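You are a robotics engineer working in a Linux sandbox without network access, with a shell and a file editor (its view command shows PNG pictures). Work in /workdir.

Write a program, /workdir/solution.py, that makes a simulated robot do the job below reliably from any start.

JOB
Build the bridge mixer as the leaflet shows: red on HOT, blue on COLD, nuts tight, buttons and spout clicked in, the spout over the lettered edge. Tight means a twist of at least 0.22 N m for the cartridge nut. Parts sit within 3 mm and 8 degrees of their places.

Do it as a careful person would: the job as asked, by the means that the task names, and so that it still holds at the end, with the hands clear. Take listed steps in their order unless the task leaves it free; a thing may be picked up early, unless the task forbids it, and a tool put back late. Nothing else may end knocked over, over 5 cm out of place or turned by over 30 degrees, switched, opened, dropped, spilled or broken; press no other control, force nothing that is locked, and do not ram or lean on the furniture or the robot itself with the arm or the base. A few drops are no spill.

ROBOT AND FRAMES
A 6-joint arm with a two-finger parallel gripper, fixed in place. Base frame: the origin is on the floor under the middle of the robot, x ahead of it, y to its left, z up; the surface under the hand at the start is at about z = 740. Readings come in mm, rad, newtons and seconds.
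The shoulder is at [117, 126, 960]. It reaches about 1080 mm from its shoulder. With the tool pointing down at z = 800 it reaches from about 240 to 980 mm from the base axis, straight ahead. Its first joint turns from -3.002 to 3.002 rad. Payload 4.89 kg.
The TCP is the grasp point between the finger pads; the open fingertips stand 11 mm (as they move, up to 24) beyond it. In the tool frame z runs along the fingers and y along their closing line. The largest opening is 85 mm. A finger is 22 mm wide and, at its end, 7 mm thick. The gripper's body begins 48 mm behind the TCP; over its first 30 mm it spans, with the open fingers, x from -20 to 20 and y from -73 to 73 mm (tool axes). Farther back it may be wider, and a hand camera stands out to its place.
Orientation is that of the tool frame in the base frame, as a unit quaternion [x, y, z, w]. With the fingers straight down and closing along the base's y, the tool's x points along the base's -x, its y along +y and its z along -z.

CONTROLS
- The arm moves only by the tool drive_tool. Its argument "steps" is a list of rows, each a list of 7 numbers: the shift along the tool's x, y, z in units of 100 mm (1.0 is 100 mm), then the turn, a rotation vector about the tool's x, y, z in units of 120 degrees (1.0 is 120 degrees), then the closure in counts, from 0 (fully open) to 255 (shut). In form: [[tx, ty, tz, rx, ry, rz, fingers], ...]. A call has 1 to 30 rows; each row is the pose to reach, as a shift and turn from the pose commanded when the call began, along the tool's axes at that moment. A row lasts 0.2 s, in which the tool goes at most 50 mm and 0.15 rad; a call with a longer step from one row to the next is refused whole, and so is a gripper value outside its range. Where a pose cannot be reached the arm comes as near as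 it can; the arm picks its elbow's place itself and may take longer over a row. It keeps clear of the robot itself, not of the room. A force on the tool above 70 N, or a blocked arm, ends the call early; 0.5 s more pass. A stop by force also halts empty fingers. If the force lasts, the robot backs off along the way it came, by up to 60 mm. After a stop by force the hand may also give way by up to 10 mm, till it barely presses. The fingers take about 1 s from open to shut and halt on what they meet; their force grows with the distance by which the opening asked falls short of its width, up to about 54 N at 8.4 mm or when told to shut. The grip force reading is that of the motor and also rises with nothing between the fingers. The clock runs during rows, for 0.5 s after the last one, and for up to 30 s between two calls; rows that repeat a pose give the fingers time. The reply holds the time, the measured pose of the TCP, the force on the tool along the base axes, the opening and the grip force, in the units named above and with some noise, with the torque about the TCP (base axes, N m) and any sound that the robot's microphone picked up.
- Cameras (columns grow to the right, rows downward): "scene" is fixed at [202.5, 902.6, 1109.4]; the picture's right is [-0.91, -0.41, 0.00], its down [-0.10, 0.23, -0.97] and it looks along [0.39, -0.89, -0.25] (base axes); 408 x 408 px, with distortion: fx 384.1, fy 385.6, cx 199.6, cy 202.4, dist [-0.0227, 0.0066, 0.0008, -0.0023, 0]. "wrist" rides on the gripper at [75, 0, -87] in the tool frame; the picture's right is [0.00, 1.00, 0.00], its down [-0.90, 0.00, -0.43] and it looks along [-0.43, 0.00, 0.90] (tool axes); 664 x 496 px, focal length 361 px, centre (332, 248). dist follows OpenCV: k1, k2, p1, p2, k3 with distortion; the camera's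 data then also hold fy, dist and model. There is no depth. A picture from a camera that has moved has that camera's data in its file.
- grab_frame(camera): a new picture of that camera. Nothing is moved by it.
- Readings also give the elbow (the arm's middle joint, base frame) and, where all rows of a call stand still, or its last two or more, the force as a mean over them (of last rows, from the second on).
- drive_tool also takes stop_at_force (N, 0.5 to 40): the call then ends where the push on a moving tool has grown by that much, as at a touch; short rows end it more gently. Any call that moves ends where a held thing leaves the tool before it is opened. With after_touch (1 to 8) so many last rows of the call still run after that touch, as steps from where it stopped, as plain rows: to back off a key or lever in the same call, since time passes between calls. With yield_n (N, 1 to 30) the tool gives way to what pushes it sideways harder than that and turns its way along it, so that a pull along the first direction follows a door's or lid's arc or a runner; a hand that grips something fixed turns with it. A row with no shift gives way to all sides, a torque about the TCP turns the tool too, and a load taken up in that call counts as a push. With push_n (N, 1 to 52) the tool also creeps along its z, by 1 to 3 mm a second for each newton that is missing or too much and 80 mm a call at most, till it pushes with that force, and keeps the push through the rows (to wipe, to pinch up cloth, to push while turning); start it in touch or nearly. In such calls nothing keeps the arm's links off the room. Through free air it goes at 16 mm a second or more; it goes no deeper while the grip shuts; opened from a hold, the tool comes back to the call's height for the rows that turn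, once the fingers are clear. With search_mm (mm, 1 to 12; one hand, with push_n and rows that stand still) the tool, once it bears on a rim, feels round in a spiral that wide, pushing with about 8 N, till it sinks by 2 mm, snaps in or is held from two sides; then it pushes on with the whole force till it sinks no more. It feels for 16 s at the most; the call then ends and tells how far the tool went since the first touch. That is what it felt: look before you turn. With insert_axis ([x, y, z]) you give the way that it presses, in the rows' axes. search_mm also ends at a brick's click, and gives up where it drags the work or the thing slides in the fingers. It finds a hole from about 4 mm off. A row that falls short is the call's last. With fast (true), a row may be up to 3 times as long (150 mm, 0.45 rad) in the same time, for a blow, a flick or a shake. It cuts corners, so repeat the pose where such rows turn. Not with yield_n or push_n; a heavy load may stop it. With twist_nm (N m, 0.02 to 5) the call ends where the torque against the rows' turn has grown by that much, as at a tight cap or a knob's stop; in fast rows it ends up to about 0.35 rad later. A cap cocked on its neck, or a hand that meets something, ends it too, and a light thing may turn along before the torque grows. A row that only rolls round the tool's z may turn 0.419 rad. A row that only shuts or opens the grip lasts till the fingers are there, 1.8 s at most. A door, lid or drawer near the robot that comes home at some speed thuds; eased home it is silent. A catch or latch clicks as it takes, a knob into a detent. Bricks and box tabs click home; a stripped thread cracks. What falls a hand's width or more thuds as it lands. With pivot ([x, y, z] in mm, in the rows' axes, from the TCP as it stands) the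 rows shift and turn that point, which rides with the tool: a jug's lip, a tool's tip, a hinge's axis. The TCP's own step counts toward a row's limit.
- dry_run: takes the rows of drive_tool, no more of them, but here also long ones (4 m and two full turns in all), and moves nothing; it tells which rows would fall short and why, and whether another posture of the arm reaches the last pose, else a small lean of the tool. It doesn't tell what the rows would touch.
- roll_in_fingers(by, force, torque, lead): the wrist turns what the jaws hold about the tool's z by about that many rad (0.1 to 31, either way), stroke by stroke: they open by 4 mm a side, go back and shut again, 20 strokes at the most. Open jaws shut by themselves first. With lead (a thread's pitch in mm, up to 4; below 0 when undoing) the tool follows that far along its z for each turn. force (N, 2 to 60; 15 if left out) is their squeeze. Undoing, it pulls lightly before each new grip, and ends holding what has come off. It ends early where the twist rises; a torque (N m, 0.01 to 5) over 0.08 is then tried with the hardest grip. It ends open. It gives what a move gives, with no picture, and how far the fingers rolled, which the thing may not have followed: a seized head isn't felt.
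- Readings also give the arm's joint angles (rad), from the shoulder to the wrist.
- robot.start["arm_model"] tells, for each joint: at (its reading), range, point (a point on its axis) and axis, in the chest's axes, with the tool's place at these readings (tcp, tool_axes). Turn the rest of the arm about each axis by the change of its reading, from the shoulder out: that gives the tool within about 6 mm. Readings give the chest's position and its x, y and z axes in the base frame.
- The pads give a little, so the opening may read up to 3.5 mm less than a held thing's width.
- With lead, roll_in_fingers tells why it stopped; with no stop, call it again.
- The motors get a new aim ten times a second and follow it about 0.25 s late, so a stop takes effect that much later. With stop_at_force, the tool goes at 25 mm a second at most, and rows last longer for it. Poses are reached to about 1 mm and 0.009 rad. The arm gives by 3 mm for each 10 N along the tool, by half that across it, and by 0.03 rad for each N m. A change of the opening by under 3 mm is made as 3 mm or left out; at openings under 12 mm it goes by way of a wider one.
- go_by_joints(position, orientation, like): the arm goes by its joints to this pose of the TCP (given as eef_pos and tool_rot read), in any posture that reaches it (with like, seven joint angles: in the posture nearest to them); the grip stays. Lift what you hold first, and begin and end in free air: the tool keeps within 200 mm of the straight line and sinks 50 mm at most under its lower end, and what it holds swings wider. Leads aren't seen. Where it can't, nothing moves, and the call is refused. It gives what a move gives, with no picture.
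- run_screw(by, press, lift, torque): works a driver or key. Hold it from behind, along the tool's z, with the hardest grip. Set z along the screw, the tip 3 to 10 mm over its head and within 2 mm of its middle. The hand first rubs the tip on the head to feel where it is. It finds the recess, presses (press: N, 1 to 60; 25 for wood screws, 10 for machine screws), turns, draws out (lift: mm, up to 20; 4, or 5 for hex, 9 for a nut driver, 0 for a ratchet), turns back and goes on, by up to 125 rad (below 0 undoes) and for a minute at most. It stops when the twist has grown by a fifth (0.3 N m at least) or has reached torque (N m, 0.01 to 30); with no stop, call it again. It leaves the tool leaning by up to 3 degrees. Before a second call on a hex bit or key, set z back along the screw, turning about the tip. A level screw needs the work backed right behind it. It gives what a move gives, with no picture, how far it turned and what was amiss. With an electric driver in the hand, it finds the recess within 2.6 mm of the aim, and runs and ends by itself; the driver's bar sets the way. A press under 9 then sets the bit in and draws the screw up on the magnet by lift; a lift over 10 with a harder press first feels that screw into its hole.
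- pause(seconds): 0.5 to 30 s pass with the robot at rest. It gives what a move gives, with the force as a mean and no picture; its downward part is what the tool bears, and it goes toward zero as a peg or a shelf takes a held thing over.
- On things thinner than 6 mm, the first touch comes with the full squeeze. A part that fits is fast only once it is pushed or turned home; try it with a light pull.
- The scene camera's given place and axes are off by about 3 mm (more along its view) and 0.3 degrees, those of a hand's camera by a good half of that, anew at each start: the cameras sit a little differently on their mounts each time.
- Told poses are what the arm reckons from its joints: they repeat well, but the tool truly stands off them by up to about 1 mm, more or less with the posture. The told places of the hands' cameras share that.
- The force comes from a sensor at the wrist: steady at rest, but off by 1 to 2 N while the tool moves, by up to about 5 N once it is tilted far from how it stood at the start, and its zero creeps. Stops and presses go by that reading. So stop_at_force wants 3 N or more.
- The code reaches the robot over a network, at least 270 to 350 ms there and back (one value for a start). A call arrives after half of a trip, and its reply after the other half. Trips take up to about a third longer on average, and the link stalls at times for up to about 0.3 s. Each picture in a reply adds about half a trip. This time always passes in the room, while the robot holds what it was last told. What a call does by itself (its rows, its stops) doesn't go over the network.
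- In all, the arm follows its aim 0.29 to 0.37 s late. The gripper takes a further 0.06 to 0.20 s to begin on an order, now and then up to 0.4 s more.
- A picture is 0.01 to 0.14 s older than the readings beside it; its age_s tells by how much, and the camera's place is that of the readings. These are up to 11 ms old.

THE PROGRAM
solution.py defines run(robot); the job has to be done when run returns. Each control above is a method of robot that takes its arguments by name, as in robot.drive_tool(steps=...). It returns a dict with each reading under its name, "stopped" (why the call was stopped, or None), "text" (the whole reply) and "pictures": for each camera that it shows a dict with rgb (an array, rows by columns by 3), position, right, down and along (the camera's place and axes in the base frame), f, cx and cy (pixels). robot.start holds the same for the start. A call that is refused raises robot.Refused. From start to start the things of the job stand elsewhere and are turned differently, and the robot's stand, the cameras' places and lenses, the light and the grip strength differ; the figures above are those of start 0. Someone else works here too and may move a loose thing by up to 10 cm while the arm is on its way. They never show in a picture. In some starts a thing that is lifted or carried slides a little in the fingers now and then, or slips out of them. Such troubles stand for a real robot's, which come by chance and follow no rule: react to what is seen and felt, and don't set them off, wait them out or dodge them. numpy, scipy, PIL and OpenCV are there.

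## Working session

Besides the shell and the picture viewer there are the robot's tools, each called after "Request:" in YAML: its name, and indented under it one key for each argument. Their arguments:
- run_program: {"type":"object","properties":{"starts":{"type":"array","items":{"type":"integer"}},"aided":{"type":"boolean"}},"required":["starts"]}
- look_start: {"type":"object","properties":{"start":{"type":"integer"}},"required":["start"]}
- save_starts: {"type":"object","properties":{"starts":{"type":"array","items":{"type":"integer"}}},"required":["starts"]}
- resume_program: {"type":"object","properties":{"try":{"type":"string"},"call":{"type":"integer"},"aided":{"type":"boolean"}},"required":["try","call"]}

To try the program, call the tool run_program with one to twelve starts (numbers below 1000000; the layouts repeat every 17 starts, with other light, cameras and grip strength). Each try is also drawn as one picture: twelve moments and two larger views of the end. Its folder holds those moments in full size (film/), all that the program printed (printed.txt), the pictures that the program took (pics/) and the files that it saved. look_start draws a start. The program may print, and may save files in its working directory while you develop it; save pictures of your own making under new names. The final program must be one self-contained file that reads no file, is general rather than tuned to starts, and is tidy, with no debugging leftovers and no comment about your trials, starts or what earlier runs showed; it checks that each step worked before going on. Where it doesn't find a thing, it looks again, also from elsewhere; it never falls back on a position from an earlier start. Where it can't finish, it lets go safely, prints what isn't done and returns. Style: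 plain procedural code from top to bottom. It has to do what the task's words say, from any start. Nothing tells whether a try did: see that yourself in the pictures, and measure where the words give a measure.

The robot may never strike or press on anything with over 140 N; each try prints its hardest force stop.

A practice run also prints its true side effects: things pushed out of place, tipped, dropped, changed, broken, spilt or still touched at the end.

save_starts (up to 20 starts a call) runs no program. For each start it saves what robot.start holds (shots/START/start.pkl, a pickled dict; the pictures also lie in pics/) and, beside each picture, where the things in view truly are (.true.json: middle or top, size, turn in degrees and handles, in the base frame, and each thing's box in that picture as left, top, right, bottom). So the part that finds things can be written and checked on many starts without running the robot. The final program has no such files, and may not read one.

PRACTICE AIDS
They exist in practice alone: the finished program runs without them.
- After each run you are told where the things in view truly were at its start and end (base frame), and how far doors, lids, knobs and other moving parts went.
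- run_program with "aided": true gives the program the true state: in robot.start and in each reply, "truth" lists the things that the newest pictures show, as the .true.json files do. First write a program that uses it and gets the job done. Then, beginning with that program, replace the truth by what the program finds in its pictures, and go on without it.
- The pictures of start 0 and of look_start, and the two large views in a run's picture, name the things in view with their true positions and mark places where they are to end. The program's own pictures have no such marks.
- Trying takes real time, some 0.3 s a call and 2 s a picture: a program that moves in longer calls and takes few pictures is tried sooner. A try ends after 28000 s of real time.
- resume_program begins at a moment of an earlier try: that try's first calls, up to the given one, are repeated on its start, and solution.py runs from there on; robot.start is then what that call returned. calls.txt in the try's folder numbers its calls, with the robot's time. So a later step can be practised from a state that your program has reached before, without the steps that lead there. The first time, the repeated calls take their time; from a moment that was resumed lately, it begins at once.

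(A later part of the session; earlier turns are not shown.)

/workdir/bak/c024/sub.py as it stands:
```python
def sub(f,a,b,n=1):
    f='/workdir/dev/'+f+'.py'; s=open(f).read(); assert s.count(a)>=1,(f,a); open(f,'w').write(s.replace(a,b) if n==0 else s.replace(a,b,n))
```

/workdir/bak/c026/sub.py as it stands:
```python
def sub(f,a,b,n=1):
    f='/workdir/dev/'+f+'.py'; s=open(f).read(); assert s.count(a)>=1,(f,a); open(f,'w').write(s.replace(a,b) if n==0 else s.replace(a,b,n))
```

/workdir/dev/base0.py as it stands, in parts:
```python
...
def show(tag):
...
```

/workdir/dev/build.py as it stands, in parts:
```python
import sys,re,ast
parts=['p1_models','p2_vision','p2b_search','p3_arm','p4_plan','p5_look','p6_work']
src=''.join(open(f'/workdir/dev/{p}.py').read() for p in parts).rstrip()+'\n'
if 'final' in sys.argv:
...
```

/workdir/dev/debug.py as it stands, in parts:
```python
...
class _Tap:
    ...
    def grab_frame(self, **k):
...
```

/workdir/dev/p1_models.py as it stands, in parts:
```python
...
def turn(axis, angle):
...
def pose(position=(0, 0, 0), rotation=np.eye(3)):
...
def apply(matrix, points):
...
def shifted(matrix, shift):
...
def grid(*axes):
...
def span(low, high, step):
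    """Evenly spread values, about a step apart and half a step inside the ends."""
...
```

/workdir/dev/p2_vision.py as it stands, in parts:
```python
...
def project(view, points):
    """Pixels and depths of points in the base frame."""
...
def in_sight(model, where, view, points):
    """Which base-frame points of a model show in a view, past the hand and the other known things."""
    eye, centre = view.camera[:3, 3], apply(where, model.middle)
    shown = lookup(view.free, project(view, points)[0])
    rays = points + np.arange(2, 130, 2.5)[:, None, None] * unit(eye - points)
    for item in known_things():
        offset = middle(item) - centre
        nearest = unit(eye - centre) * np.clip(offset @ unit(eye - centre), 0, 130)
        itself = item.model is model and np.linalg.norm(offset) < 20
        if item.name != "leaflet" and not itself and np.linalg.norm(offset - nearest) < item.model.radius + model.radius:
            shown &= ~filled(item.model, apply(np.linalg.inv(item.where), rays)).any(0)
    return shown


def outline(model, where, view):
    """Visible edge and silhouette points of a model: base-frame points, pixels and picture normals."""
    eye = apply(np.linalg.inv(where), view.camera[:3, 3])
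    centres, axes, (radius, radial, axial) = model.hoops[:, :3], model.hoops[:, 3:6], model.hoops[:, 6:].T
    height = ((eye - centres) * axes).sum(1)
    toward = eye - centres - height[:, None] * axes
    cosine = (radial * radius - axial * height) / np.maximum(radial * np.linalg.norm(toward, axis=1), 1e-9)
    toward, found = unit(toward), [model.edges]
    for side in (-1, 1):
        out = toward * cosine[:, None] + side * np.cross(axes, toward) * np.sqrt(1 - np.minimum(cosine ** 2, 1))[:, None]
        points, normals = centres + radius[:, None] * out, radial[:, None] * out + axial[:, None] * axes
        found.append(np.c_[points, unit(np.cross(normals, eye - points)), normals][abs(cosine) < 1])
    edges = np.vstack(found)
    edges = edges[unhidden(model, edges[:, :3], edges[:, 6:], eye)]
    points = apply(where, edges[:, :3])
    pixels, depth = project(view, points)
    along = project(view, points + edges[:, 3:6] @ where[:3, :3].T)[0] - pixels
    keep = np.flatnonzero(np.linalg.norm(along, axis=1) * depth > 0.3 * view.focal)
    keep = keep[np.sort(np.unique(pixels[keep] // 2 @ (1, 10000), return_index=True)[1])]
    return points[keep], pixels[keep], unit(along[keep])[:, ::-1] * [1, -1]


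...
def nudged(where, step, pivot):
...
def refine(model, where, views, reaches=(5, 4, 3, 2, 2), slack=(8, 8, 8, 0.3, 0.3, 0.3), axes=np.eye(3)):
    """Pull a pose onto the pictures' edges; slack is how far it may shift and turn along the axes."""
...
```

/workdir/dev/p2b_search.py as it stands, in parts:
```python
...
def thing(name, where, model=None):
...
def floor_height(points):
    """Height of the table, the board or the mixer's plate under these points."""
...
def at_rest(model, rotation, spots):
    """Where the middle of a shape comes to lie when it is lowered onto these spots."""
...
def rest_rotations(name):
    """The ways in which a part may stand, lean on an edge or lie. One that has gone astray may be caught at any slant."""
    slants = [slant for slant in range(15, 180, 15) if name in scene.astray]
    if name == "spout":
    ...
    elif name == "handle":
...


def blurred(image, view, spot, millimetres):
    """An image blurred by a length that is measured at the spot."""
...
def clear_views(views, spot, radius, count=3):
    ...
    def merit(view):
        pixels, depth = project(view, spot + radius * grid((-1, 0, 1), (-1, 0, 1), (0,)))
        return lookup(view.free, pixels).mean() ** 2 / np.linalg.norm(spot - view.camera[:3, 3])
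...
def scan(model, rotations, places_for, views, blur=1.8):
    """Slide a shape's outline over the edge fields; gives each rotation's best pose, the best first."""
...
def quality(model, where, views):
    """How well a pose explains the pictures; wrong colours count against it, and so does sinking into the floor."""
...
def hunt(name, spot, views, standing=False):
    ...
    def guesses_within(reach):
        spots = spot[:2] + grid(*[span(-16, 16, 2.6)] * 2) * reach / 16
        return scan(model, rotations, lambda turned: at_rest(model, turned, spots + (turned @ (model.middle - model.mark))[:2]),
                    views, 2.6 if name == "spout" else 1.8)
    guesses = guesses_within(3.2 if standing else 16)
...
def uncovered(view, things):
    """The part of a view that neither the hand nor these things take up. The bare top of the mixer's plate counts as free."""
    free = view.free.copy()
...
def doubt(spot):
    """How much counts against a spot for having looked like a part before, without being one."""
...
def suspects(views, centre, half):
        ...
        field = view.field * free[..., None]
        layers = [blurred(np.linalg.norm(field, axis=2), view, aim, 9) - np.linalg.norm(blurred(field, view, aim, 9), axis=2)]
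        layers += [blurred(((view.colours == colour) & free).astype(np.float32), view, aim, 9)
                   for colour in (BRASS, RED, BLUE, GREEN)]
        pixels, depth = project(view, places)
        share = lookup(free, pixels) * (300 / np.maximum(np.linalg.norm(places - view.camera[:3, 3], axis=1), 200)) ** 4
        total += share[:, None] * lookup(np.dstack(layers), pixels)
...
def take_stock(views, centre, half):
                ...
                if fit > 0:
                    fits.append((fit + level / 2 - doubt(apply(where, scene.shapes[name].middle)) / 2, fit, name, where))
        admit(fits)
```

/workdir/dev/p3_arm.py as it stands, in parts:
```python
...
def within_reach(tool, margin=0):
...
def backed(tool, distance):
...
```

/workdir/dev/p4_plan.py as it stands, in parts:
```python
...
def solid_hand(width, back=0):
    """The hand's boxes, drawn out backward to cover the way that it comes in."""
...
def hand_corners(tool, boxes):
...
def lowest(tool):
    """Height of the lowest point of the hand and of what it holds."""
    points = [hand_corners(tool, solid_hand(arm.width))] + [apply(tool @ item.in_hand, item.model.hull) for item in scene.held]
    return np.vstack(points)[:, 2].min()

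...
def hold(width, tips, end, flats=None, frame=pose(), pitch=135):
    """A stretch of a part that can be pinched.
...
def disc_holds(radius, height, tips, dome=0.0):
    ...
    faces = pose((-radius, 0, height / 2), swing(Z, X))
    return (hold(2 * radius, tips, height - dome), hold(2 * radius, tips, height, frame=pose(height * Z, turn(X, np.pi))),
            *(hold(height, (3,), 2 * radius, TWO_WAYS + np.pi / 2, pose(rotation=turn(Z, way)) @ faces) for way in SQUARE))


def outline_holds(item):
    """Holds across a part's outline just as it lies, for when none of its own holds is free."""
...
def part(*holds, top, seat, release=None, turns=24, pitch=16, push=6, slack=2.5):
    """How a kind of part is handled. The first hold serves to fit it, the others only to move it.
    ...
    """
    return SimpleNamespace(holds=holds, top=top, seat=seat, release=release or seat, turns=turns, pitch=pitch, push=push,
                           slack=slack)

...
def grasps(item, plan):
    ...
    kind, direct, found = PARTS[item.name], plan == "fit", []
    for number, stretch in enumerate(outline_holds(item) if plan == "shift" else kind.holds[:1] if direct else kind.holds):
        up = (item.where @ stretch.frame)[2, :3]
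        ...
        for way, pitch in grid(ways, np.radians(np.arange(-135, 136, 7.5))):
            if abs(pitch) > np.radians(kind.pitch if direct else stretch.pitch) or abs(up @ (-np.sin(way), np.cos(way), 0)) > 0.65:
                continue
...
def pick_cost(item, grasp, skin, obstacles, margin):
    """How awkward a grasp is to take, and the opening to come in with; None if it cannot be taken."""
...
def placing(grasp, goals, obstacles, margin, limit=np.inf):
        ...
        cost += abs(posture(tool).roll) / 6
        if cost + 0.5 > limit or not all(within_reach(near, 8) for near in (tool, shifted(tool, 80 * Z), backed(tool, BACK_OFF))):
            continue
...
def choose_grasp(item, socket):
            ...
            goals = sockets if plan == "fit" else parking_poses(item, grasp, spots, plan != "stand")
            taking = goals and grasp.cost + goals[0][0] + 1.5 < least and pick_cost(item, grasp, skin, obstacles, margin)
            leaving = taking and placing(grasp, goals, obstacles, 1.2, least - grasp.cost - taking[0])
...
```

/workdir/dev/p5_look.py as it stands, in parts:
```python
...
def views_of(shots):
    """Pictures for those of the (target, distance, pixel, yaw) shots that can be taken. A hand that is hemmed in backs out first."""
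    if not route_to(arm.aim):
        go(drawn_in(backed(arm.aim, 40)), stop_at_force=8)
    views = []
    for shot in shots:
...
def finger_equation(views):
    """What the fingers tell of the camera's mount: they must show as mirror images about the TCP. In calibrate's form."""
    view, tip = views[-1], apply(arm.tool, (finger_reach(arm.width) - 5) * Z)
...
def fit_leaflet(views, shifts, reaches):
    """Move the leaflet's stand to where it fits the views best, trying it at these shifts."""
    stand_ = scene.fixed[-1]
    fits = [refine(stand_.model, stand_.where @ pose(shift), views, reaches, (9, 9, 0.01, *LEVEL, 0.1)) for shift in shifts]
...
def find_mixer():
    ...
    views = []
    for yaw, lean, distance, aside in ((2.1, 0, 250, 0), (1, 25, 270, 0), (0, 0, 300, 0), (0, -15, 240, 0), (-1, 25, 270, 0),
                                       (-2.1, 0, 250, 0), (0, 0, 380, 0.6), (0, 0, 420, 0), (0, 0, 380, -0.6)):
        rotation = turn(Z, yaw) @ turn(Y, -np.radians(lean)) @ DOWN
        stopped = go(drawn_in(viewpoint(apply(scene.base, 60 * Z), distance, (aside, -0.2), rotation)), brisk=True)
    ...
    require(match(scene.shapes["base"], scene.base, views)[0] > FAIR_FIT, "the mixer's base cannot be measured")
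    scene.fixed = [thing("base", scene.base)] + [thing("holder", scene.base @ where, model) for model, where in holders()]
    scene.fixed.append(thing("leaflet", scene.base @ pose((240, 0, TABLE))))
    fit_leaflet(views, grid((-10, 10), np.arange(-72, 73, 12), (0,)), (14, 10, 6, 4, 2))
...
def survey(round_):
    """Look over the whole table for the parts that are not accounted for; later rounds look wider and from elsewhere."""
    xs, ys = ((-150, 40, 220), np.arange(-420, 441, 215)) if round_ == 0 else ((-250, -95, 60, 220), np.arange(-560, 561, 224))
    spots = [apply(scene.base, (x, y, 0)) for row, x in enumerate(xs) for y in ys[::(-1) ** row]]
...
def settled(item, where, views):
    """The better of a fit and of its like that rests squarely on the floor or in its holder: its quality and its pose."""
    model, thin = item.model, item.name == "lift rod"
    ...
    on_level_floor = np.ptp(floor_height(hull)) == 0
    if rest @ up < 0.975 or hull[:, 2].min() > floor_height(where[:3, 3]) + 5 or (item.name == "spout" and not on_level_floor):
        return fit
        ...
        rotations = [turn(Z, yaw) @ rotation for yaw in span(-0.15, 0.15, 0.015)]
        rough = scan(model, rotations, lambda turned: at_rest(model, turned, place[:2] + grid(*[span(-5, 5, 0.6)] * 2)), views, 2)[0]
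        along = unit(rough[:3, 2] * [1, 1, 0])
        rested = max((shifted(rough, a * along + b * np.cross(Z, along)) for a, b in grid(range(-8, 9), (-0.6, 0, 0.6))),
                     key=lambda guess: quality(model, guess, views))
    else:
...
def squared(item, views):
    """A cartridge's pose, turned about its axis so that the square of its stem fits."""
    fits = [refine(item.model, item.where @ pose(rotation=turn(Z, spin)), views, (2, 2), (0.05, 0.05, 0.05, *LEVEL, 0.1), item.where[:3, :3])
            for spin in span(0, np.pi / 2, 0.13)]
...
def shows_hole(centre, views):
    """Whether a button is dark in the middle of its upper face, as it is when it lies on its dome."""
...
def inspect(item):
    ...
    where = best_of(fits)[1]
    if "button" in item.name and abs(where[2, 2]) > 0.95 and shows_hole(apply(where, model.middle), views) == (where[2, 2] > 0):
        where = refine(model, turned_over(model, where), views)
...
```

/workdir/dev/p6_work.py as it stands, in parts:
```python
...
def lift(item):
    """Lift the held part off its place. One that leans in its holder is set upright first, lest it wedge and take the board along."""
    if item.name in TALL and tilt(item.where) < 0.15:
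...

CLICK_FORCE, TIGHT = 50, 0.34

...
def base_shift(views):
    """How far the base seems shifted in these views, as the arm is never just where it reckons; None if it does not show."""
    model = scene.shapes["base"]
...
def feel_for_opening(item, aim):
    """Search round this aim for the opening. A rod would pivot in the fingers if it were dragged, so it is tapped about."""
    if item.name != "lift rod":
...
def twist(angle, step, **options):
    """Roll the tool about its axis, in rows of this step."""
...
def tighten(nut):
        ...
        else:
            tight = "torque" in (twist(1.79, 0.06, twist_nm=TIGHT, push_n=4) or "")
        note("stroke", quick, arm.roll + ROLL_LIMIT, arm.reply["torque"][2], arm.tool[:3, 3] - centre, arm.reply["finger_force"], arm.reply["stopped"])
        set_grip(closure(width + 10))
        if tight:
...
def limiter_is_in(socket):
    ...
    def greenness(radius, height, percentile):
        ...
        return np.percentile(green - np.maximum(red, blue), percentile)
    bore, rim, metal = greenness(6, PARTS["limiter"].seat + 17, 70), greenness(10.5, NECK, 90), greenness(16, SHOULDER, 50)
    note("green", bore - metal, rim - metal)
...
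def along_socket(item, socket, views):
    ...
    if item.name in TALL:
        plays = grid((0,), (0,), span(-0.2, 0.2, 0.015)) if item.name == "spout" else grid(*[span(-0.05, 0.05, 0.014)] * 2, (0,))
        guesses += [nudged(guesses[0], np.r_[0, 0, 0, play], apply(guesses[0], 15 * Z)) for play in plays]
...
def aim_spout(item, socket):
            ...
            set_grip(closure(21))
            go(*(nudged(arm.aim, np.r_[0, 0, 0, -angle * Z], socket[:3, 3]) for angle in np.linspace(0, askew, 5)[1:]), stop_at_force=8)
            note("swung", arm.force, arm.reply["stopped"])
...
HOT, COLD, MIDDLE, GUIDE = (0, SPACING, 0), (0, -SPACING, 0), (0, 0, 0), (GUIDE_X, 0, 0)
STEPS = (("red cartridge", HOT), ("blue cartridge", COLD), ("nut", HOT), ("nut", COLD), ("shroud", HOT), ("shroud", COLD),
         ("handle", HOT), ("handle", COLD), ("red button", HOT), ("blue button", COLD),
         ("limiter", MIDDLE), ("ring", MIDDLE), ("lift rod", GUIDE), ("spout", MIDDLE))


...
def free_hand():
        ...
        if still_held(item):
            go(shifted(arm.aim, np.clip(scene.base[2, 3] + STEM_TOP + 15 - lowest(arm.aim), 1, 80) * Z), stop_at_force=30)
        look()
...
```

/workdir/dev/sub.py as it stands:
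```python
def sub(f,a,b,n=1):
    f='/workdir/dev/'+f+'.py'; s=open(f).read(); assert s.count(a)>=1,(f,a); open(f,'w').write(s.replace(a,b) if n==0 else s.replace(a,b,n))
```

Request:
resume_program:
  try: "026_start76"
  call: 120
  aided: true

```text
start 76: the program ran to its end; ended at 338 s after 65 calls; force stops 0; side effects: none; picture: runs/027_start76/film.png
truly, at the start (base frame, mm): red cartridge middle [626.0, -83.0, 787.0], turned -84.0 degrees; tap shroud middle [589.0, 409.0, 764.0], turned -83.0 degrees; cross handle middle [723.0, 397.0, 761.0], turned -160.0 degrees; blue cartridge middle [879.0, 199.0, 787.0], turned 60.0 degrees; tap shroud middle [815.0, 70.0, 769.0], turned 97.0 degrees; cross handle middle [780.0, -208.0, 761.0], turned 176.0 degrees; flow limiter middle [908.0, -198.0, 760.0], turned -174.0 degrees; spout ring middle [835.0, 387.0, 760.0], turned -99.0 degrees; lift rod middle [885.0, -115.0, 793.0], turned -90.0 degrees; cartridge nut middle [563.0, 244.0, 748.0], turned 131.0 degrees; red button middle [804.0, 175.0, 758.0], turned 118.0 degrees; cartridge nut middle [589.0, -149.0, 755.0], turned -120.0 degrees; blue button middle [844.0, 17.0, 758.0], turned 137.0 degrees; swan-neck spout middle [903.0, 440.0, 758.0], turned -132.0 degrees; mixer base middle [710.0, 85.0, 789.0], turned -90.0 degrees; mixer board middle [760.0, 85.0, 758.0], turned -90.0 degrees
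truly, at the end (base frame, mm): red cartridge middle [710.0, 163.0, 835.0], turned -90.0 degrees; tap shroud middle [589.0, 409.0, 764.0], turned -83.0 degrees; cross handle middle [723.0, 397.0, 761.0], turned -160.0 degrees; blue cartridge middle [710.0, 7.0, 835.0], turned 0.0 degrees; tap shroud middle [815.0, 70.0, 769.0], turned 97.0 degrees; cross handle middle [780.0, -208.0, 761.0], turned 176.0 degrees; spout ring middle [835.0, 387.0, 760.0], turned -99.0 degrees; lift rod middle [885.0, -115.0, 793.0], turned -90.0 degrees; cartridge nut middle [710.0, 163.0, 823.0], turned 109.0 degrees; red button middle [804.0, 175.0, 758.0], turned 118.0 degrees; cartridge nut middle [589.0, -149.0, 755.0], turned -120.0 degrees; swan-neck spout middle [903.0, 440.0, 758.0], turned -132.0 degrees; mixer base middle [710.0, 85.0, 789.0], turned -90.0 degrees; mixer board middle [760.0, 85.0, 758.0], turned -90.0 degrees; mixer leaflet middle [1045.0, 106.0, 873.0], turned -90.0 degrees
start [-0.08, -0.42, -0.1] -1.639 34.1
zero 0.03
yaw [117.0]
0 torque -0.09 -1.642 [117.0]
1 torque -0.27 -1.644 [117.0]
2 torque -0.14 -1.642 [117.0]
3 torque -0.33 -1.635 [116.0]
4 torque -0.24 -1.634 [116.0]
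5 torque -0.22 -1.632 [116.0]
6 torque -0.35 -1.627 [115.0]
7 torque -0.28 -1.623 [115.0]
8 torque -0.41 -1.618 [115.0]
9 torque -0.30 -1.614 [115.0]
10 torque -0.27 -1.614 [114.0]
11 torque -0.40 -1.609 [114.0]
12 torque -0.30 -1.606 [114.0]
13 torque -0.45 -1.6 [114.0]
14 torque -0.33 -1.597 [113.0]
15 torque -0.51 -1.593 [113.0]
16 torque -0.32 -1.59 [113.0]
17 torque -0.40 -1.585 [113.0]
18 torque -0.34 -1.581 [112.0]
19 torque -0.41 -1.578 [112.0]
20 torque -0.38 -1.574 [112.0]
21 torque -0.41 -1.567 [111.0]
22 torque -0.32 -1.566 [111.0]
23 torque -0.49 -1.562 [111.0]
24 torque -0.37 -1.559 [111.0]
25 torque -0.48 -1.555 [110.0]
26 torque -0.44 -1.55 [110.0]
27 torque -0.33 -1.545 [110.0]
28 torque -0.54 -1.541 [110.0]
29 torque -0.36 -1.538 [109.0]
```

Request:
resume_program:
  try: "026_start72"
  call: 159
  aided: true

```text
start 72: the program ran to its end; ended at 419 s after 65 calls; force stops 0; side effects: none; picture: runs/028_start72/film.png
truly, at the start (base frame, mm): red cartridge middle [627.0, -178.0, 787.0], turned -100.0 degrees; tap shroud middle [581.0, 252.0, 769.0], turned -80.0 degrees; cross handle middle [684.0, 357.0, 749.0], turned 3.0 degrees; blue cartridge middle [781.0, -19.0, 787.0], turned 129.0 degrees; tap shroud middle [758.0, -221.0, 769.0], turned -167.0 degrees; cross handle middle [800.0, -369.0, 752.0], turned 36.0 degrees; flow limiter middle [708.0, -281.0, 760.0], turned -166.0 degrees; spout ring middle [747.0, 334.0, 756.0], turned 73.0 degrees; lift rod middle [835.0, -215.0, 793.0], turned -90.0 degrees; cartridge nut middle [537.0, 150.0, 755.0], turned 89.0 degrees; red button middle [838.0, 105.0, 758.0], turned 0.0 degrees; cartridge nut middle [512.0, -221.0, 748.0], turned -67.0 degrees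; blue button middle [751.0, 148.0, 758.0], turned -105.0 degrees; swan-neck spout middle [829.0, 348.0, 760.0], turned 100.0 degrees
truly, at the end (base frame, mm): red cartridge middle [660.0, 63.0, 835.0], turned -90.0 degrees; tap shroud middle [581.0, 252.0, 769.0], turned -80.0 degrees; cross handle middle [684.0, 357.0, 749.0], turned 3.0 degrees; blue cartridge middle [660.0, -93.0, 835.0], turned 89.0 degrees; tap shroud middle [758.0, -221.0, 769.0], turned -167.0 degrees; flow limiter middle [708.0, -281.0, 760.0], turned -166.0 degrees; spout ring middle [747.0, 335.0, 756.0], turned 73.0 degrees; lift rod middle [835.0, -215.0, 793.0], turned -90.0 degrees; cartridge nut middle [660.0, 63.0, 823.0], turned 91.0 degrees; red button middle [838.0, 105.0, 758.0], turned 0.0 degrees; cartridge nut middle [660.0, -93.0, 823.0], turned -63.0 degrees; blue button middle [751.0, 148.0, 758.0], turned -105.0 degrees; swan-neck spout middle [829.0, 348.0, 760.0], turned 100.0 degrees; mixer base middle [660.0, -15.0, 789.0], turned -90.0 degrees; mixer board middle [710.0, -15.0, 758.0], turned -90.0 degrees; mixer leaflet middle [995.0, -7.0, 873.0], turned -91.0 degrees
start [0.0, 0.01, -0.17] -1.676 33.6
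zero -0.03
yaw [91.0, -56.0]
0 torque -0.16 -1.686 [91.0, -56.0]
1 torque -0.27 -1.686 [91.0, -56.0]
2 torque -0.39 -1.681 [91.0, -57.0]
3 torque -0.31 -1.676 [91.0, -57.0]
4 torque -0.19 -1.676 [91.0, -57.0]
5 torque -0.47 -1.67 [91.0, -57.0]
6 torque -0.24 -1.667 [91.0, -57.0]
7 torque -0.51 -1.662 [91.0, -58.0]
8 torque -0.25 -1.656 [91.0, -58.0]
9 torque -0.47 -1.653 [91.0, -58.0]
10 torque -0.34 -1.648 [91.0, -58.0]
11 torque -0.30 -1.646 [91.0, -59.0]
12 torque -0.46 -1.642 [91.0, -59.0]
13 torque -0.29 -1.639 [91.0, -59.0]
14 torque -0.39 -1.634 [91.0, -59.0]
15 torque -0.30 -1.63 [91.0, -59.0]
16 torque -0.48 -1.625 [91.0, -60.0]
17 torque -0.34 -1.62 [91.0, -60.0]
18 torque -0.26 -1.62 [91.0, -60.0]
19 torque -0.49 -1.616 [91.0, -60.0]
20 torque -0.35 -1.611 [91.0, -61.0]
21 torque -0.57 -1.607 [91.0, -61.0]
22 torque -0.37 -1.604 [91.0, -61.0]
23 torque -0.41 -1.599 [91.0, -61.0]
24 torque -0.37 -1.595 [91.0, -61.0]
25 torque -0.48 -1.592 [91.0, -62.0]
26 torque -0.33 -1.587 [91.0, -62.0]
27 torque -0.56 -1.581 [91.0, -62.0]
28 torque -0.31 -1.578 [91.0, -62.0]
29 torque -0.41 -1.574 [91.0, -62.0]
```

```bash
cd /workdir && cat > solution.py <<'E'
import numpy as np
def run(robot):
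    def row(a, grip): return [0, 0, 0, 0, 0, a / np.radians(120), grip]
    def yaw():
        t = robot.grab_frame(camera='wrist')['truth']; t = t['things'] if isinstance(t, dict) else t
        return [x['yaw'] for x in t if x['name'] == 'cartridge nut' and x['centre'][2] > 800 or x['name'] == 'mixer base']
    for k in range(14):
        rs = [robot.drive_tool(steps=[row(0.01, 255)] * 2) for _ in range(4)]
        print(k, [-r['torque'][2] for r in rs], rs[-1]['joint angles'][-1], yaw(), [r.get('heard') for r in rs if r.get('heard')])
        if any(r.get('heard') for r in rs): break
    robot.drive_tool(steps=[row(0, 124)])
E
```

```text
(no output)
```

Request:
resume_program:
  try: "026_start76"
  call: 120
  aided: true

```text
start 76: the program ran to its end; ended at 361 s after 71 calls; force stops 0; side effects: none; picture: runs/029_start76/film.png
truly, at the start (base frame, mm): red cartridge middle [626.0, -83.0, 787.0], turned -84.0 degrees; tap shroud middle [589.0, 409.0, 764.0], turned -83.0 degrees; cross handle middle [723.0, 397.0, 761.0], turned -160.0 degrees; blue cartridge middle [879.0, 199.0, 787.0], turned 60.0 degrees; tap shroud middle [815.0, 70.0, 769.0], turned 97.0 degrees; cross handle middle [780.0, -208.0, 761.0], turned 176.0 degrees; flow limiter middle [908.0, -198.0, 760.0], turned -174.0 degrees; spout ring middle [835.0, 387.0, 760.0], turned -99.0 degrees; lift rod middle [885.0, -115.0, 793.0], turned -90.0 degrees; cartridge nut middle [563.0, 244.0, 748.0], turned 131.0 degrees; red button middle [804.0, 175.0, 758.0], turned 118.0 degrees; cartridge nut middle [589.0, -149.0, 755.0], turned -120.0 degrees; blue button middle [844.0, 17.0, 758.0], turned 137.0 degrees; swan-neck spout middle [903.0, 440.0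, 758.0], turned -132.0 degrees; mixer base middle [710.0, 85.0, 789.0], turned -90.0 degrees; mixer board middle [760.0, 85.0, 758.0], turned -90.0 degrees
truly, at the end (base frame, mm): red cartridge middle [710.0, 163.0, 835.0], turned -90.0 degrees; tap shroud middle [589.0, 409.0, 764.0], turned -83.0 degrees; cross handle middle [723.0, 397.0, 761.0], turned -160.0 degrees; blue cartridge middle [710.0, 7.0, 835.0], turned 0.0 degrees; tap shroud middle [815.0, 70.0, 769.0], turned 97.0 degrees; cross handle middle [780.0, -208.0, 761.0], turned 176.0 degrees; spout ring middle [835.0, 387.0, 760.0], turned -99.0 degrees; lift rod middle [885.0, -115.0, 793.0], turned -90.0 degrees; cartridge nut middle [710.0, 163.0, 823.0], turned 105.0 degrees; red button middle [804.0, 175.0, 758.0], turned 118.0 degrees; cartridge nut middle [589.0, -149.0, 755.0], turned -120.0 degrees; swan-neck spout middle [903.0, 440.0, 758.0], turned -132.0 degrees; mixer base middle [710.0, 85.0, 789.0], turned -90.0 degrees; mixer board middle [760.0, 85.0, 758.0], turned -90.0 degrees; mixer leaflet middle [1045.0, 106.0, 873.0], turned -90.0 degrees
0 [-0.26, -0.35, -0.4, -0.42] -1.616 [116.0, -90.0] []
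1 [-0.38, -0.46, -0.56, -0.48] -1.58 [114.0, -90.0] []
2 [-0.48, -0.54, -0.52, -0.61] -1.541 [112.0, -90.0] []
3 [-0.44, -0.64, -0.55, -0.45] -1.499 [111.0, -90.0] []
4 [-0.46, -0.75, -0.62, -0.49] -1.461 [109.0, -90.0] []
5 [-0.5, -0.62, -0.59, -0.56] -1.422 [108.0, -90.0] []
6 [-0.45, -0.64, -0.57, -0.56] -1.381 [107.0, -90.0] []
7 [-0.59, -0.54, -0.27, -0.44] -1.34 [107.0, -90.0] []
8 [-0.52, -0.42, -0.44, -0.55] -1.299 [106.0, -90.0] []
9 [-0.35, -0.35, -0.47, -0.46] -1.26 [105.0, -90.0] []
10 [-0.35, -0.43, -0.44, -0.37] -1.218 [105.0, -90.0] []
11 [-0.35, -0.31, -0.31, -0.29] -1.175 [105.0, -90.0] []
12 [-0.18, -0.27, -0.14, -0.22] -1.131 [105.0, -90.0] []
13 [-0.22, -0.23, -0.03, -0.05] -1.091 [105.0, -90.0] []
```

```bash
cd /workdir && export OMP_NUM_THREADS=1 OPENBLAS_NUM_THREADS=1 && cat > /tmp/e.py <<'E'
exec(open('/workdir/dev/sub.py').read())
sub('p6_work','CLICK_FORCE, TIGHT = 50, 0.34','CLICK_FORCE, STOP_TWIST, LEAST_TWIST = 50, 0.34, 0.25')
sub('p6_work','''        else:
            tight = "torque" in (twist(1.79, 0.06, twist_nm=TIGHT, push_n=4) or "")
''','''        elif "torque" in (twist(1.79, 0.06, twist_nm=STOP_TWIST, push_n=4) or ""):
            twist(0.08, 0.02)
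            tight = -arm.reply["torque"][2] >= LEAST_TWIST
''')
sub('p2b_search','pixels, depth = project(view, spot + radius * grid((-1, 0, 1), (-1, 0, 1), (0,)))','pixels = project(view, spot + radius * grid((-1, 0, 1), (-1, 0, 1), (0,)))[0]')
sub('p2b_search','pixels, depth = project(view, places)\n','pixels = project(view, places)[0]\n')
E
python3 /tmp/e.py; python3 dev/build.py final; cp solution.py /tmp/before.py; python3 -m black --version; sed -n 1,78p solution.py; sed -n 104,168p solution.py
```

```text
1915 lines
"""Assemble the bridge mixer with a wrist camera, edge models of the parts and force-guarded moves."""
from itertools import product
from types import SimpleNamespace

import cv2
import numpy as np
from scipy import ndimage
from scipy.spatial import cKDTree
from scipy.spatial.transform import Rotation

X, Y, Z = np.eye(3)
PLAIN, BRASS, RED, BLUE, GREEN = range(5)
LEVEL = (1e-4, 1e-4)


# ---------------------------------------------------------------- geometry (mm, rad)

def unit(v):
    return v / np.maximum(np.linalg.norm(v, axis=-1, keepdims=True), 1e-12)


def turn(axis, angle):
    return Rotation.from_rotvec(np.asarray(axis, float) * angle).as_matrix()


def rotvec(rotation):
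    return Rotation.from_matrix(rotation).as_rotvec()


def swing(a, b):
    """The shortest rotation that takes direction a to direction b."""
    cross = np.cross(a, b)
    if np.linalg.norm(cross) < 1e-9:
        return np.eye(3) if a @ b > 0 else turn(X, np.pi)
    return turn(unit(cross), np.arctan2(np.linalg.norm(cross), a @ b))


def pose(position=(0, 0, 0), rotation=np.eye(3)):
    matrix = np.eye(4)
    matrix[:3, :3], matrix[:3, 3] = rotation, position
    return matrix


def apply(matrix, points):
    return np.asarray(points, float) @ matrix[:3, :3].T + matrix[:3, 3]


def shifted(matrix, shift):
    return pose(matrix[:3, 3] + shift, matrix[:3, :3])


def tilt(matrix):
    """Angle between a part's axis and the vertical."""
    return np.arccos(np.clip(matrix[2, 2], -1, 1))


def apart(a, b):
    """Distance and angle between two poses."""
    return np.linalg.norm(a[:3, 3] - b[:3, 3]), np.linalg.norm(rotvec(a[:3, :3].T @ b[:3, :3]))


def grid(*axes):
    return np.stack(np.meshgrid(*axes, indexing="ij"), -1).reshape(-1, len(axes))


def span(low, high, step):
    """Evenly spread values, about a step apart and half a step inside the ends."""
    count = max(1, round(abs(high - low) / step))
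    return low + (high - low) * (np.arange(count) + 0.5) / count


# ---------------------------------------------------------------- shapes
# A piece lists its sharp edges (point, tangent, outward), its hoops (centre, axis, radius and the
# surface's radial and axial normal), its skin (point, normal, colour) and a test for inner points.

EDGE_STEP, SKIN_STEP = 2.0, 3.0


            edges += circle(*start, unit(normal + before))
        if start[0] + end[0] == 0:
            continue
        length = np.linalg.norm(end - start)
        if normal[0] > 0.2:
            hoops += [[0, 0, z, *Z, r, *normal] for r, z in start + np.outer(span(0, 1, EDGE_STEP / length), end - start)]
        for r, z in start + np.outer(span(0, 1, SKIN_STEP / length), end - start):
            skin += [[*e[:3], *e[6:], colour] for e in circle(r, z, normal)[::2]]
    section = np.zeros((8 * int(corners[:, 1].max()) + 24, 8 * int(corners[:, 0].max()) + 16), np.uint8)
    cv2.fillPoly(section, [np.round(corners * 8 + [0, 8]).astype(np.int32)], 1)

    def inside(p):
        rows = np.clip(np.round(p[:, 2] * 8 + 8).astype(int), 0, section.shape[0] - 1)
        columns = np.clip(np.round(np.hypot(p[:, 0], p[:, 1]) * 8).astype(int), 0, section.shape[1] - 1)
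        return section[rows, columns] > 0
    return dict(edges=edges, hoops=hoops, skin=skin, inside=inside, frame=frame)


def rod(radius, low, high, colour=PLAIN, frame=pose(), sharp=True):
    return lathe([(0, low), (radius, low), (radius, high), (0, high)], colour, frame, sharp)


def tube(bore, radius, low, high, colour=PLAIN, frame=pose()):
    return lathe([(bore, low), (radius, low), (radius, high), (bore, high)], colour, frame)


def block(half, centre, colour=PLAIN):
    half = np.array(half, float)
    edges, skin = [], []
    for k in range(3):
        along, u, v = np.roll(np.eye(3), -k, 0)
        for a, b in grid((-1, 1), (-1, 1)):
            outward = a * u + b * v
            edges += line((outward - along) * half, (outward + along) * half, outward)
        for side, a, b in grid((-1, 1), *(span(-h, h, 2 * SKIN_STEP) for h in (u @ half, v @ half))):
            skin.append([*(side * along * half + a * u + b * v), *(side * along), colour])
    return dict(edges=edges, hoops=[], skin=skin, inside=lambda p: (abs(p) < half).all(1), frame=pose(centre))


def shape(*pieces, cell=0.7):
    """Join pieces into one model, with a voxel grid that tells what hides what."""
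    def gather(key, width, directions):
        parts = []
        for piece in pieces:
            rows = np.array(piece[key], float).reshape(-1, width)
            rows[:, :3] = apply(piece["frame"], rows[:, :3])
            for k in directions:
                rows[:, k:k + 3] = rows[:, k:k + 3] @ piece["frame"][:3, :3].T
            parts.append(rows)
        return np.vstack(parts)

    def inside(points):
        return np.any([p["inside"](apply(np.linalg.inv(p["frame"]), points)) for p in pieces], 0)
    edges, hoops, skin = gather("edges", 9, (3, 6)), gather("hoops", 9, (3,)), gather("skin", 7, (3,))
    skin = skin[~inside(skin[:, :3] + 0.4 * skin[:, 3:6])]
    edges = edges[~inside(edges[:, :3] + 0.4 * edges[:, 6:])]
    low, high = skin[:, :3].min(0) - 3 * cell, skin[:, :3].max(0) + 3 * cell
    axes = [np.arange(a, b, cell) for a, b in zip(low, high)]
    solid = np.array([inside(grid([x], *axes[1:])).reshape(len(axes[1]), -1) for x in axes[0]])
    hull = np.vstack([edges[::2, :3], skin[::max(1, len(skin) // 250), :3]])
    mark = (skin[skin[:, 6] == skin[:, 6].max()] if skin[:, 6].any() else edges)[:, :3].mean(0)
    return SimpleNamespace(edges=edges, hoops=hoops, skin=skin, hull=hull, mark=mark, solid=solid, low=low, cell=cell, cover=skin[:, :3],
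                           middle=(low + high) / 2, radius=np.linalg.norm(skin[:, :3] - (low + high) / 2, axis=1).max())
python3.13: No module named black
```

```bash
cd /workdir && cat > /tmp/e.py <<'E'
exec(open('/workdir/dev/sub.py').read())
sub('p1_models','''low=low, cell=cell, cover=skin[:, :3],
                           middle=(low + high) / 2, radius=''','''low=low, cell=cell,
                           cover=skin[:, :3], middle=(low + high) / 2,
                           radius=''')
sub('p2_vision','''        if item.name != "leaflet" and not itself and np.linalg.norm(offset - nearest) < item.model.radius + model.radius:''',
'''        near_ray = np.linalg.norm(offset - nearest) < item.model.radius + model.radius
        if item.name != "leaflet" and near_ray and not itself:''')
sub('p2_vision','''        out = toward * cosine[:, None] + side * np.cross(axes, toward) * np.sqrt(1 - np.minimum(cosine ** 2, 1))[:, None]''',
'''        sine = side * np.sqrt(1 - np.minimum(cosine ** 2, 1))
        out = toward * cosine[:, None] + np.cross(axes, toward) * sine[:, None]''')
sub('p2b_search','''or lie. One that has gone astray may be caught at any slant."""''','''or lie. One gone astray may be caught at any slant."""''')
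sub('p2b_search','''"""The part of a view that neither the hand nor these things take up. The bare top of the mixer's plate counts as free."""''','''"""The part of a view that neither the hand nor these things take up. The mixer's bare plate counts as free."""''')
sub('p2b_search','''        spots = spot[:2] + grid(*[span(-16, 16, 2.6)] * 2) * reach / 16
        return scan(model, rotations, lambda turned: at_rest(model, turned, spots + (turned @ (model.middle - model.mark))[:2]),
                    views, 2.6 if name == "spout" else 1.8)''','''        spots, lever = spot[:2] + grid(*[span(-16, 16, 2.6)] * 2) * reach / 16, model.middle - model.mark
        return scan(model, rotations, lambda turned: at_rest(model, turned, spots + (turned @ lever)[:2]),
                    views, 2.6 if name == "spout" else 1.8)''')
sub('p2b_search','''        layers = [blurred(np.linalg.norm(field, axis=2), view, aim, 9) - np.linalg.norm(blurred(field, view, aim, 9), axis=2)]''','''        one_way = np.linalg.norm(blurred(field, view, aim, 9), axis=2)
        layers = [blurred(np.linalg.norm(field, axis=2), view, aim, 9) - one_way]''')
sub('p2b_search','''                    fits.append((fit + level / 2 - doubt(apply(where, scene.shapes[name].middle)) / 2, fit, name, where))''','''                    merit = fit + level / 2 - doubt(apply(where, scene.shapes[name].middle)) / 2
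                    fits.append((merit, fit, name, where))''')
sub('p4_plan','''    points = [hand_corners(tool, solid_hand(arm.width))] + [apply(tool @ item.in_hand, item.model.hull) for item in scene.held]
    return np.vstack(points)[:, 2].min()''','''    carried = [apply(tool @ item.in_hand, item.model.hull) for item in scene.held]
    return np.vstack([hand_corners(tool, solid_hand(arm.width)), *carried])[:, 2].min()''')
sub('p4_plan','''    return (hold(2 * radius, tips, height - dome), hold(2 * radius, tips, height, frame=pose(height * Z, turn(X, np.pi))),
            *(hold(height, (3,), 2 * radius, TWO_WAYS + np.pi / 2, pose(rotation=turn(Z, way)) @ faces) for way in SQUARE))''','''    return (hold(2 * radius, tips, height - dome),
            hold(2 * radius, tips, height, frame=pose(height * Z, turn(X, np.pi))),
            *(hold(height, (3,), 2 * radius, TWO_WAYS + np.pi / 2, pose(rotation=turn(Z, way)) @ faces)
              for way in SQUARE))''')
sub('p4_plan','''turns=turns, pitch=pitch, push=push,
                           slack=slack)''','''turns=turns, pitch=pitch,
                           push=push, slack=slack)''')
sub('p4_plan','''    for number, stretch in enumerate(outline_holds(item) if plan == "shift" else kind.holds[:1] if direct else kind.holds):''','''    holds = outline_holds(item) if plan == "shift" else kind.holds[:1] if direct else kind.holds
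    for number, stretch in enumerate(holds):''')
sub('p4_plan','''            if abs(pitch) > np.radians(kind.pitch if direct else stretch.pitch) or abs(up @ (-np.sin(way), np.cos(way), 0)) > 0.65:''','''            closing_slope = abs(up @ (-np.sin(way), np.cos(way), 0))
            if abs(pitch) > np.radians(kind.pitch if direct else stretch.pitch) or closing_slope > 0.65:''')
sub('p4_plan','''        if cost + 0.5 > limit or not all(within_reach(near, 8) for near in (tool, shifted(tool, 80 * Z), backed(tool, BACK_OFF))):''','''        passed = tool, shifted(tool, 80 * Z), backed(tool, BACK_OFF)
        if cost + 0.5 > limit or not all(within_reach(near, 8) for near in passed):''')
sub('p4_plan','''            taking = goals and grasp.cost + goals[0][0] + 1.5 < least and pick_cost(item, grasp, skin, obstacles, margin)''','''            promising = goals and grasp.cost + goals[0][0] + 1.5 < least
            taking = promising and pick_cost(item, grasp, skin, obstacles, margin)''')
sub('p5_look','''shots that can be taken. A hand that is hemmed in backs out first."""''','''shots that can be taken.

    A hand that is hemmed in backs out first.
    """''')
sub('p5_look','''"""What the fingers tell of the camera's mount: they must show as mirror images about the TCP. In calibrate's form."""''','''"""An equation for the camera's mount: the fingers must show as mirror images about the TCP."""''')
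sub('p5_look','''    scene.fixed = [thing("base", scene.base)] + [thing(''','''    scene.fixed = [thing("base", scene.base)]
    scene.fixed += [thing(''')
sub('p5_look','''"""Look over the whole table for the parts that are not accounted for; later rounds look wider and from elsewhere."""
    xs, ys = ((-150, 40, 220), np.arange(-420, 441, 215)) if round_ == 0 else ((-250, -95, 60, 220), np.arange(-560, 561, 224))''','''"""Look over the table for the parts that are not accounted for; later rounds look wider and from elsewhere."""
    xs = (-150, 40, 220) if round_ == 0 else (-250, -95, 60, 220)
    ys = np.arange(-420, 441, 215) if round_ == 0 else np.arange(-560, 561, 224)''')
sub('p5_look','''"""The better of a fit and of its like that rests squarely on the floor or in its holder: its quality and its pose."""''','''"""The better of a fit and of its like that rests squarely on the floor or in its holder: quality and pose."""''')
sub('p5_look','''    if rest @ up < 0.975 or hull[:, 2].min() > floor_height(where[:3, 3]) + 5 or (item''','''    aloft = hull[:, 2].min() > floor_height(where[:3, 3]) + 5
    if rest @ up < 0.975 or aloft or (item''')
sub('p5_look','''        rough = scan(model, rotations, lambda turned: at_rest(model, turned, place[:2] + grid(*[span(-5, 5, 0.6)] * 2)), views, 2)[0]''','''        spots = place[:2] + grid(*[span(-5, 5, 0.6)] * 2)
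        rough = scan(model, rotations, lambda turned: at_rest(model, turned, spots), views, 2)[0]''')
sub('p5_look','''        rested = max((shifted(rough, a * along + b * np.cross(Z, along)) for a, b in grid(range(-8, 9), (-0.6, 0, 0.6))),
                     key=lambda guess: quality(model, guess, views))''','''        slides = [a * along + b * np.cross(Z, along) for a, b in grid(range(-8, 9), (-0.6, 0, 0.6))]
        rested = max((shifted(rough, slide) for slide in slides), key=lambda guess: quality(model, guess, views))''')
sub('p5_look','''    fits = [refine(item.model, item.where @ pose(rotation=turn(Z, spin)), views, (2, 2), (0.05, 0.05, 0.05, *LEVEL, 0.1), item.where[:3, :3])''','''    slack = (0.05, 0.05, 0.05, *LEVEL, 0.1)
    fits = [refine(item.model, item.where @ pose(rotation=turn(Z, spin)), views, (2, 2), slack, item.where[:3, :3])''')
sub('p5_look','''    if "button" in item.name and abs(where[2, 2]) > 0.95 and shows_hole(apply(where, model.middle), views) == (where[2, 2] > 0):''','''    flat_button = "button" in item.name and abs(where[2, 2]) > 0.95
    if flat_button and shows_hole(apply(where, model.middle), views) == (where[2, 2] > 0):''')
sub('p5_look','''    for yaw, lean, distance, aside in ((2.1, 0, 250, 0), (1, 25, 270, 0), (0, 0, 300, 0), (0, -15, 240, 0), (-1, 25, 270, 0),
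                                       (-2.1, 0, 250, 0), (0, 0, 380, 0.6), (0, 0, 420, 0), (0, 0, 380, -0.6)):''','''    for yaw, lean, distance, aside in ((2.1, 0, 250, 0), (1, 25, 270, 0), (0, 0, 300, 0),
                                       (0, -15, 240, 0), (-1, 25, 270, 0), (-2.1, 0, 250, 0),
                                       (0, 0, 380, 0.6), (0, 0, 420, 0), (0, 0, 380, -0.6)):''')
sub('p5_look','''    stand_ = scene.fixed[-1]''','''    sheet = scene.fixed[-1]''')
sub('p5_look','stand_.','sheet.',0)
sub('p6_work','''"""Lift the held part off its place. One that leans in its holder is set upright first, lest it wedge and take the board along."""''','''"""Lift the held part. One that leans in its holder is set upright first, lest it wedge and drag the board."""''')
sub('p6_work','''"""How far the base seems shifted in these views, as the arm is never just where it reckons; None if it does not show."""''','''"""How far the base seems shifted in these views, by the arm's own error; None if it does not show."""''')
sub('p6_work','''"""Search round this aim for the opening. A rod would pivot in the fingers if it were dragged, so it is tapped about."""''','''"""Search round this aim for the opening. A rod would pivot in the fingers if dragged, so it is tapped about."""''')
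sub('p6_work','''    bore, rim, metal = greenness(6, PARTS["limiter"].seat + 17, 70), greenness(10.5, NECK, 90), greenness(16, SHOULDER, 50)''','''    bore = greenness(6, PARTS["limiter"].seat + 17, 70)
    rim, metal = greenness(10.5, NECK, 90), greenness(16, SHOULDER, 50)''')
sub('p6_work','''        plays = grid((0,), (0,), span(-0.2, 0.2, 0.015)) if item.name == "spout" else grid(*[span(-0.05, 0.05, 0.014)] * 2, (0,))''','''        swivels, leans = span(-0.2, 0.2, 0.015), span(-0.05, 0.05, 0.014)
        plays = grid((0,), (0,), swivels) if item.name == "spout" else grid(leans, leans, (0,))''')
sub('p6_work','''            go(*(nudged(arm.aim, np.r_[0, 0, 0, -angle * Z], socket[:3, 3]) for angle in np.linspace(0, askew, 5)[1:]), stop_at_force=8)''','''            angles = np.linspace(0, askew, 5)[1:]
            go(*(nudged(arm.aim, np.r_[0, 0, 0, -angle * Z], socket[:3, 3]) for angle in angles), stop_at_force=8)''')
sub('p6_work','''("nut", COLD), ("shroud", HOT), ("shroud", COLD),
         ("handle", HOT), ("handle", COLD), ("red button", HOT), ("blue button", COLD),
''','''("nut", COLD),
         ("shroud", HOT), ("shroud", COLD), ("handle", HOT), ("handle", COLD),
         ("red button", HOT), ("blue button", COLD),
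''')
sub('p6_work','''            go(shifted(arm.aim, np.clip(scene.base[2, 3] + STEM_TOP + 15 - lowest(arm.aim), 1, 80) * Z), stop_at_force=30)''','''            rise = np.clip(scene.base[2, 3] + STEM_TOP + 15 - lowest(arm.aim), 1, 80)
            go(shifted(arm.aim, rise * Z), stop_at_force=30)''')
import re
for p in ['p1_models','p2_vision','p2b_search','p3_arm','p4_plan','p5_look','p6_work']:
    f=f'/workdir/dev/{p}.py'; out=[]
    for l in open(f).read().split('\n'):
        if len(l)>120 and not l.strip().startswith('note'):
            st=[];c=[]
            for i,ch in enumerate(l):
                if ch in '([{': st.append(i+1)
                elif ch in ')]}': st and st.pop()
                elif ch==' ' and st and i<=120 and st[-1]+len(l)-i-1<=120:
                    if l[i:].startswith(' for '): c.append((len(st)-0.5,i,i,st[-1]))
                    elif l[i-1]==',': c.append((len(st),abs(i-(st[-1]+len(l)-i)),i,st[-1]))
            _,_,i,ind=min(c); l=l[:i]+'\n'+' '*ind+l[i+1:]; print(l)
        out.append(l)
    open(f,'w').write('\n'.join(out))
E
python3 /tmp/e.py; python3 dev/build.py final; python3 dev/lint.py; grep -n "#" solution.py | grep -v -- "-----"; grep -n "print(\|open(\|truth\|pickle" solution.py
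```

```text
            hoops += [[0, 0, z, *Z, r, *normal]
                      for r, z in start + np.outer(span(0, 1, EDGE_STEP / length), end - start)]
        bell["hoops"] += [[0, 0, height, *Z, radius, np.cos(slope), np.sin(slope)]
                          for slope in span(below, above, 0.025)]
        points, slopes, offsets, weights = map(np.concatenate,
                                               zip(*(edge_equations(model, where, v, reach) for v in views)))
        rows = [[*map(float, s[:3, 3] / 100), *map(float, rotvec(s[:3, :3]) / np.radians(120)), arm.grip]
                for s in steps]
    least = min(least, obstacles.query(links, distance_upper_bound=90)[0].min() - 64,
                links[:, 2].min() - scene.base[2, 3] - 70)
    return min(least, wall_gap(links) - 64, wall_gap(hand_corners(tool, boxes)),
               distance_to(obstacles.data, tool, boxes))
                 *(hold(8, (7,), 16, TWO_WAYS, pose(rotation=heading) @ pose(13.8 * Y), pitch=8)
                   for heading in HEADINGS),
                  *(hold(19.5, (-11,), 11, frame=on_bend(a) @ pose(-0.9 * X))
                    for a in np.radians([40, 75, 110, 135, 160])),
    plans = [*product((1.8, 0.3), ("fit",) if item.name in TALL else ("fit", "stand")),
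             *product((1.8, 0.3), ("lay", "shift"))]
            rows = np.c_[slopes, np.cross(points - scene.base[:3, 3], slopes),
                         -slopes @ axes, np.cross(eye - points, slopes) @ axes]
    fits = [refine(sheet.model, sheet.where @ pose(shift), views, reaches, (9, 9, 0.01, *LEVEL, 0.1))
            for shift in shifts]
        guesses += [nudged(item.where, np.r_[0, 0, 0, axis * angle], arm.tool[:3, 3])
                    for axis in axes.T for angle in (-0.15, 0.15)]
        slid += [refine(model, where, [view], (24, 18, 12, 9, 7, 5, 4, 3, 2), (3, 1, 3, 0.1, 0.1, 0.1), axes)
                 for where in guesses]
    fits = [refine(model, scene.base, views, reaches, (1, 1, 0.01, *LEVEL, 1e-3))
            for reaches in ((4, 3, 2, 2), (9, 7, 5, 3, 2))]
    for across, along in ((2.8, 0), (-2.8, 0), (0, 2.5), (0, -2.5), (5, 0),
                          (-5, 0), (3, 2.5), (-3, -2.5), (3, -2.5), (-3, 2.5)):
    guesses = [pose(apply(socket, height * Z), rotation)
               for height in (*np.arange(kind.seat, kind.top + 3, 2), kind.seat - 2)]
1952 lines
unused {'_', 'run'} undefined set()
1554         guesses += [nudged(item.where, np.r_[0, 0, 0, axis * angle], arm.tool[:3, 3]) for axis in axes.T for angle in (-0.15, 0.15)]
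1555         slid += [refine(model, where, [view], (24, 18, 12, 9, 7, 5, 4, 3, 2), (3, 1, 3, 0.1, 0.1, 0.1), axes) for where in guesses]
1613     fits = [refine(model, scene.base, views, reaches, (1, 1, 0.01, *LEVEL, 1e-3)) for reaches in ((4, 3, 2, 2), (9, 7, 5, 3, 2))]
1644     for across, along in ((2.8, 0), (-2.8, 0), (0, 2.5), (0, -2.5), (5, 0), (-5, 0), (3, 2.5), (-3, -2.5), (3, -2.5), (-3, 2.5)):
1747     guesses = [pose(apply(socket, height * Z), rotation) for height in (*np.arange(kind.seat, kind.top + 3, 2), kind.seat - 2)]
1777     """Swing the spout over the lettered edge while it is still loose in its socket, with the fingers astride its bend."""
73:# A piece lists its sharp edges (point, tangent, outward), its hoops (centre, axis, radius and the
74:# surface's radial and axial normal), its skin (point, normal, colour) and a test for inner points.
1920:            print(f"{name}: {trouble}")
1948:        print(f"looking round: {trouble}")
1952:    print("Not done: " + ", ".join(name for name, _ in left) if left else "The mixer is built.")Traceback (most recent call last):
  File "/tmp/e.py", line 100, in <module>
    _,_,i,ind=min(c); l=l[:i]+'\n'+' '*ind+l[i+1:]; print(l)
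              ~~~^^^
ValueError: min() iterable argument is empty
```

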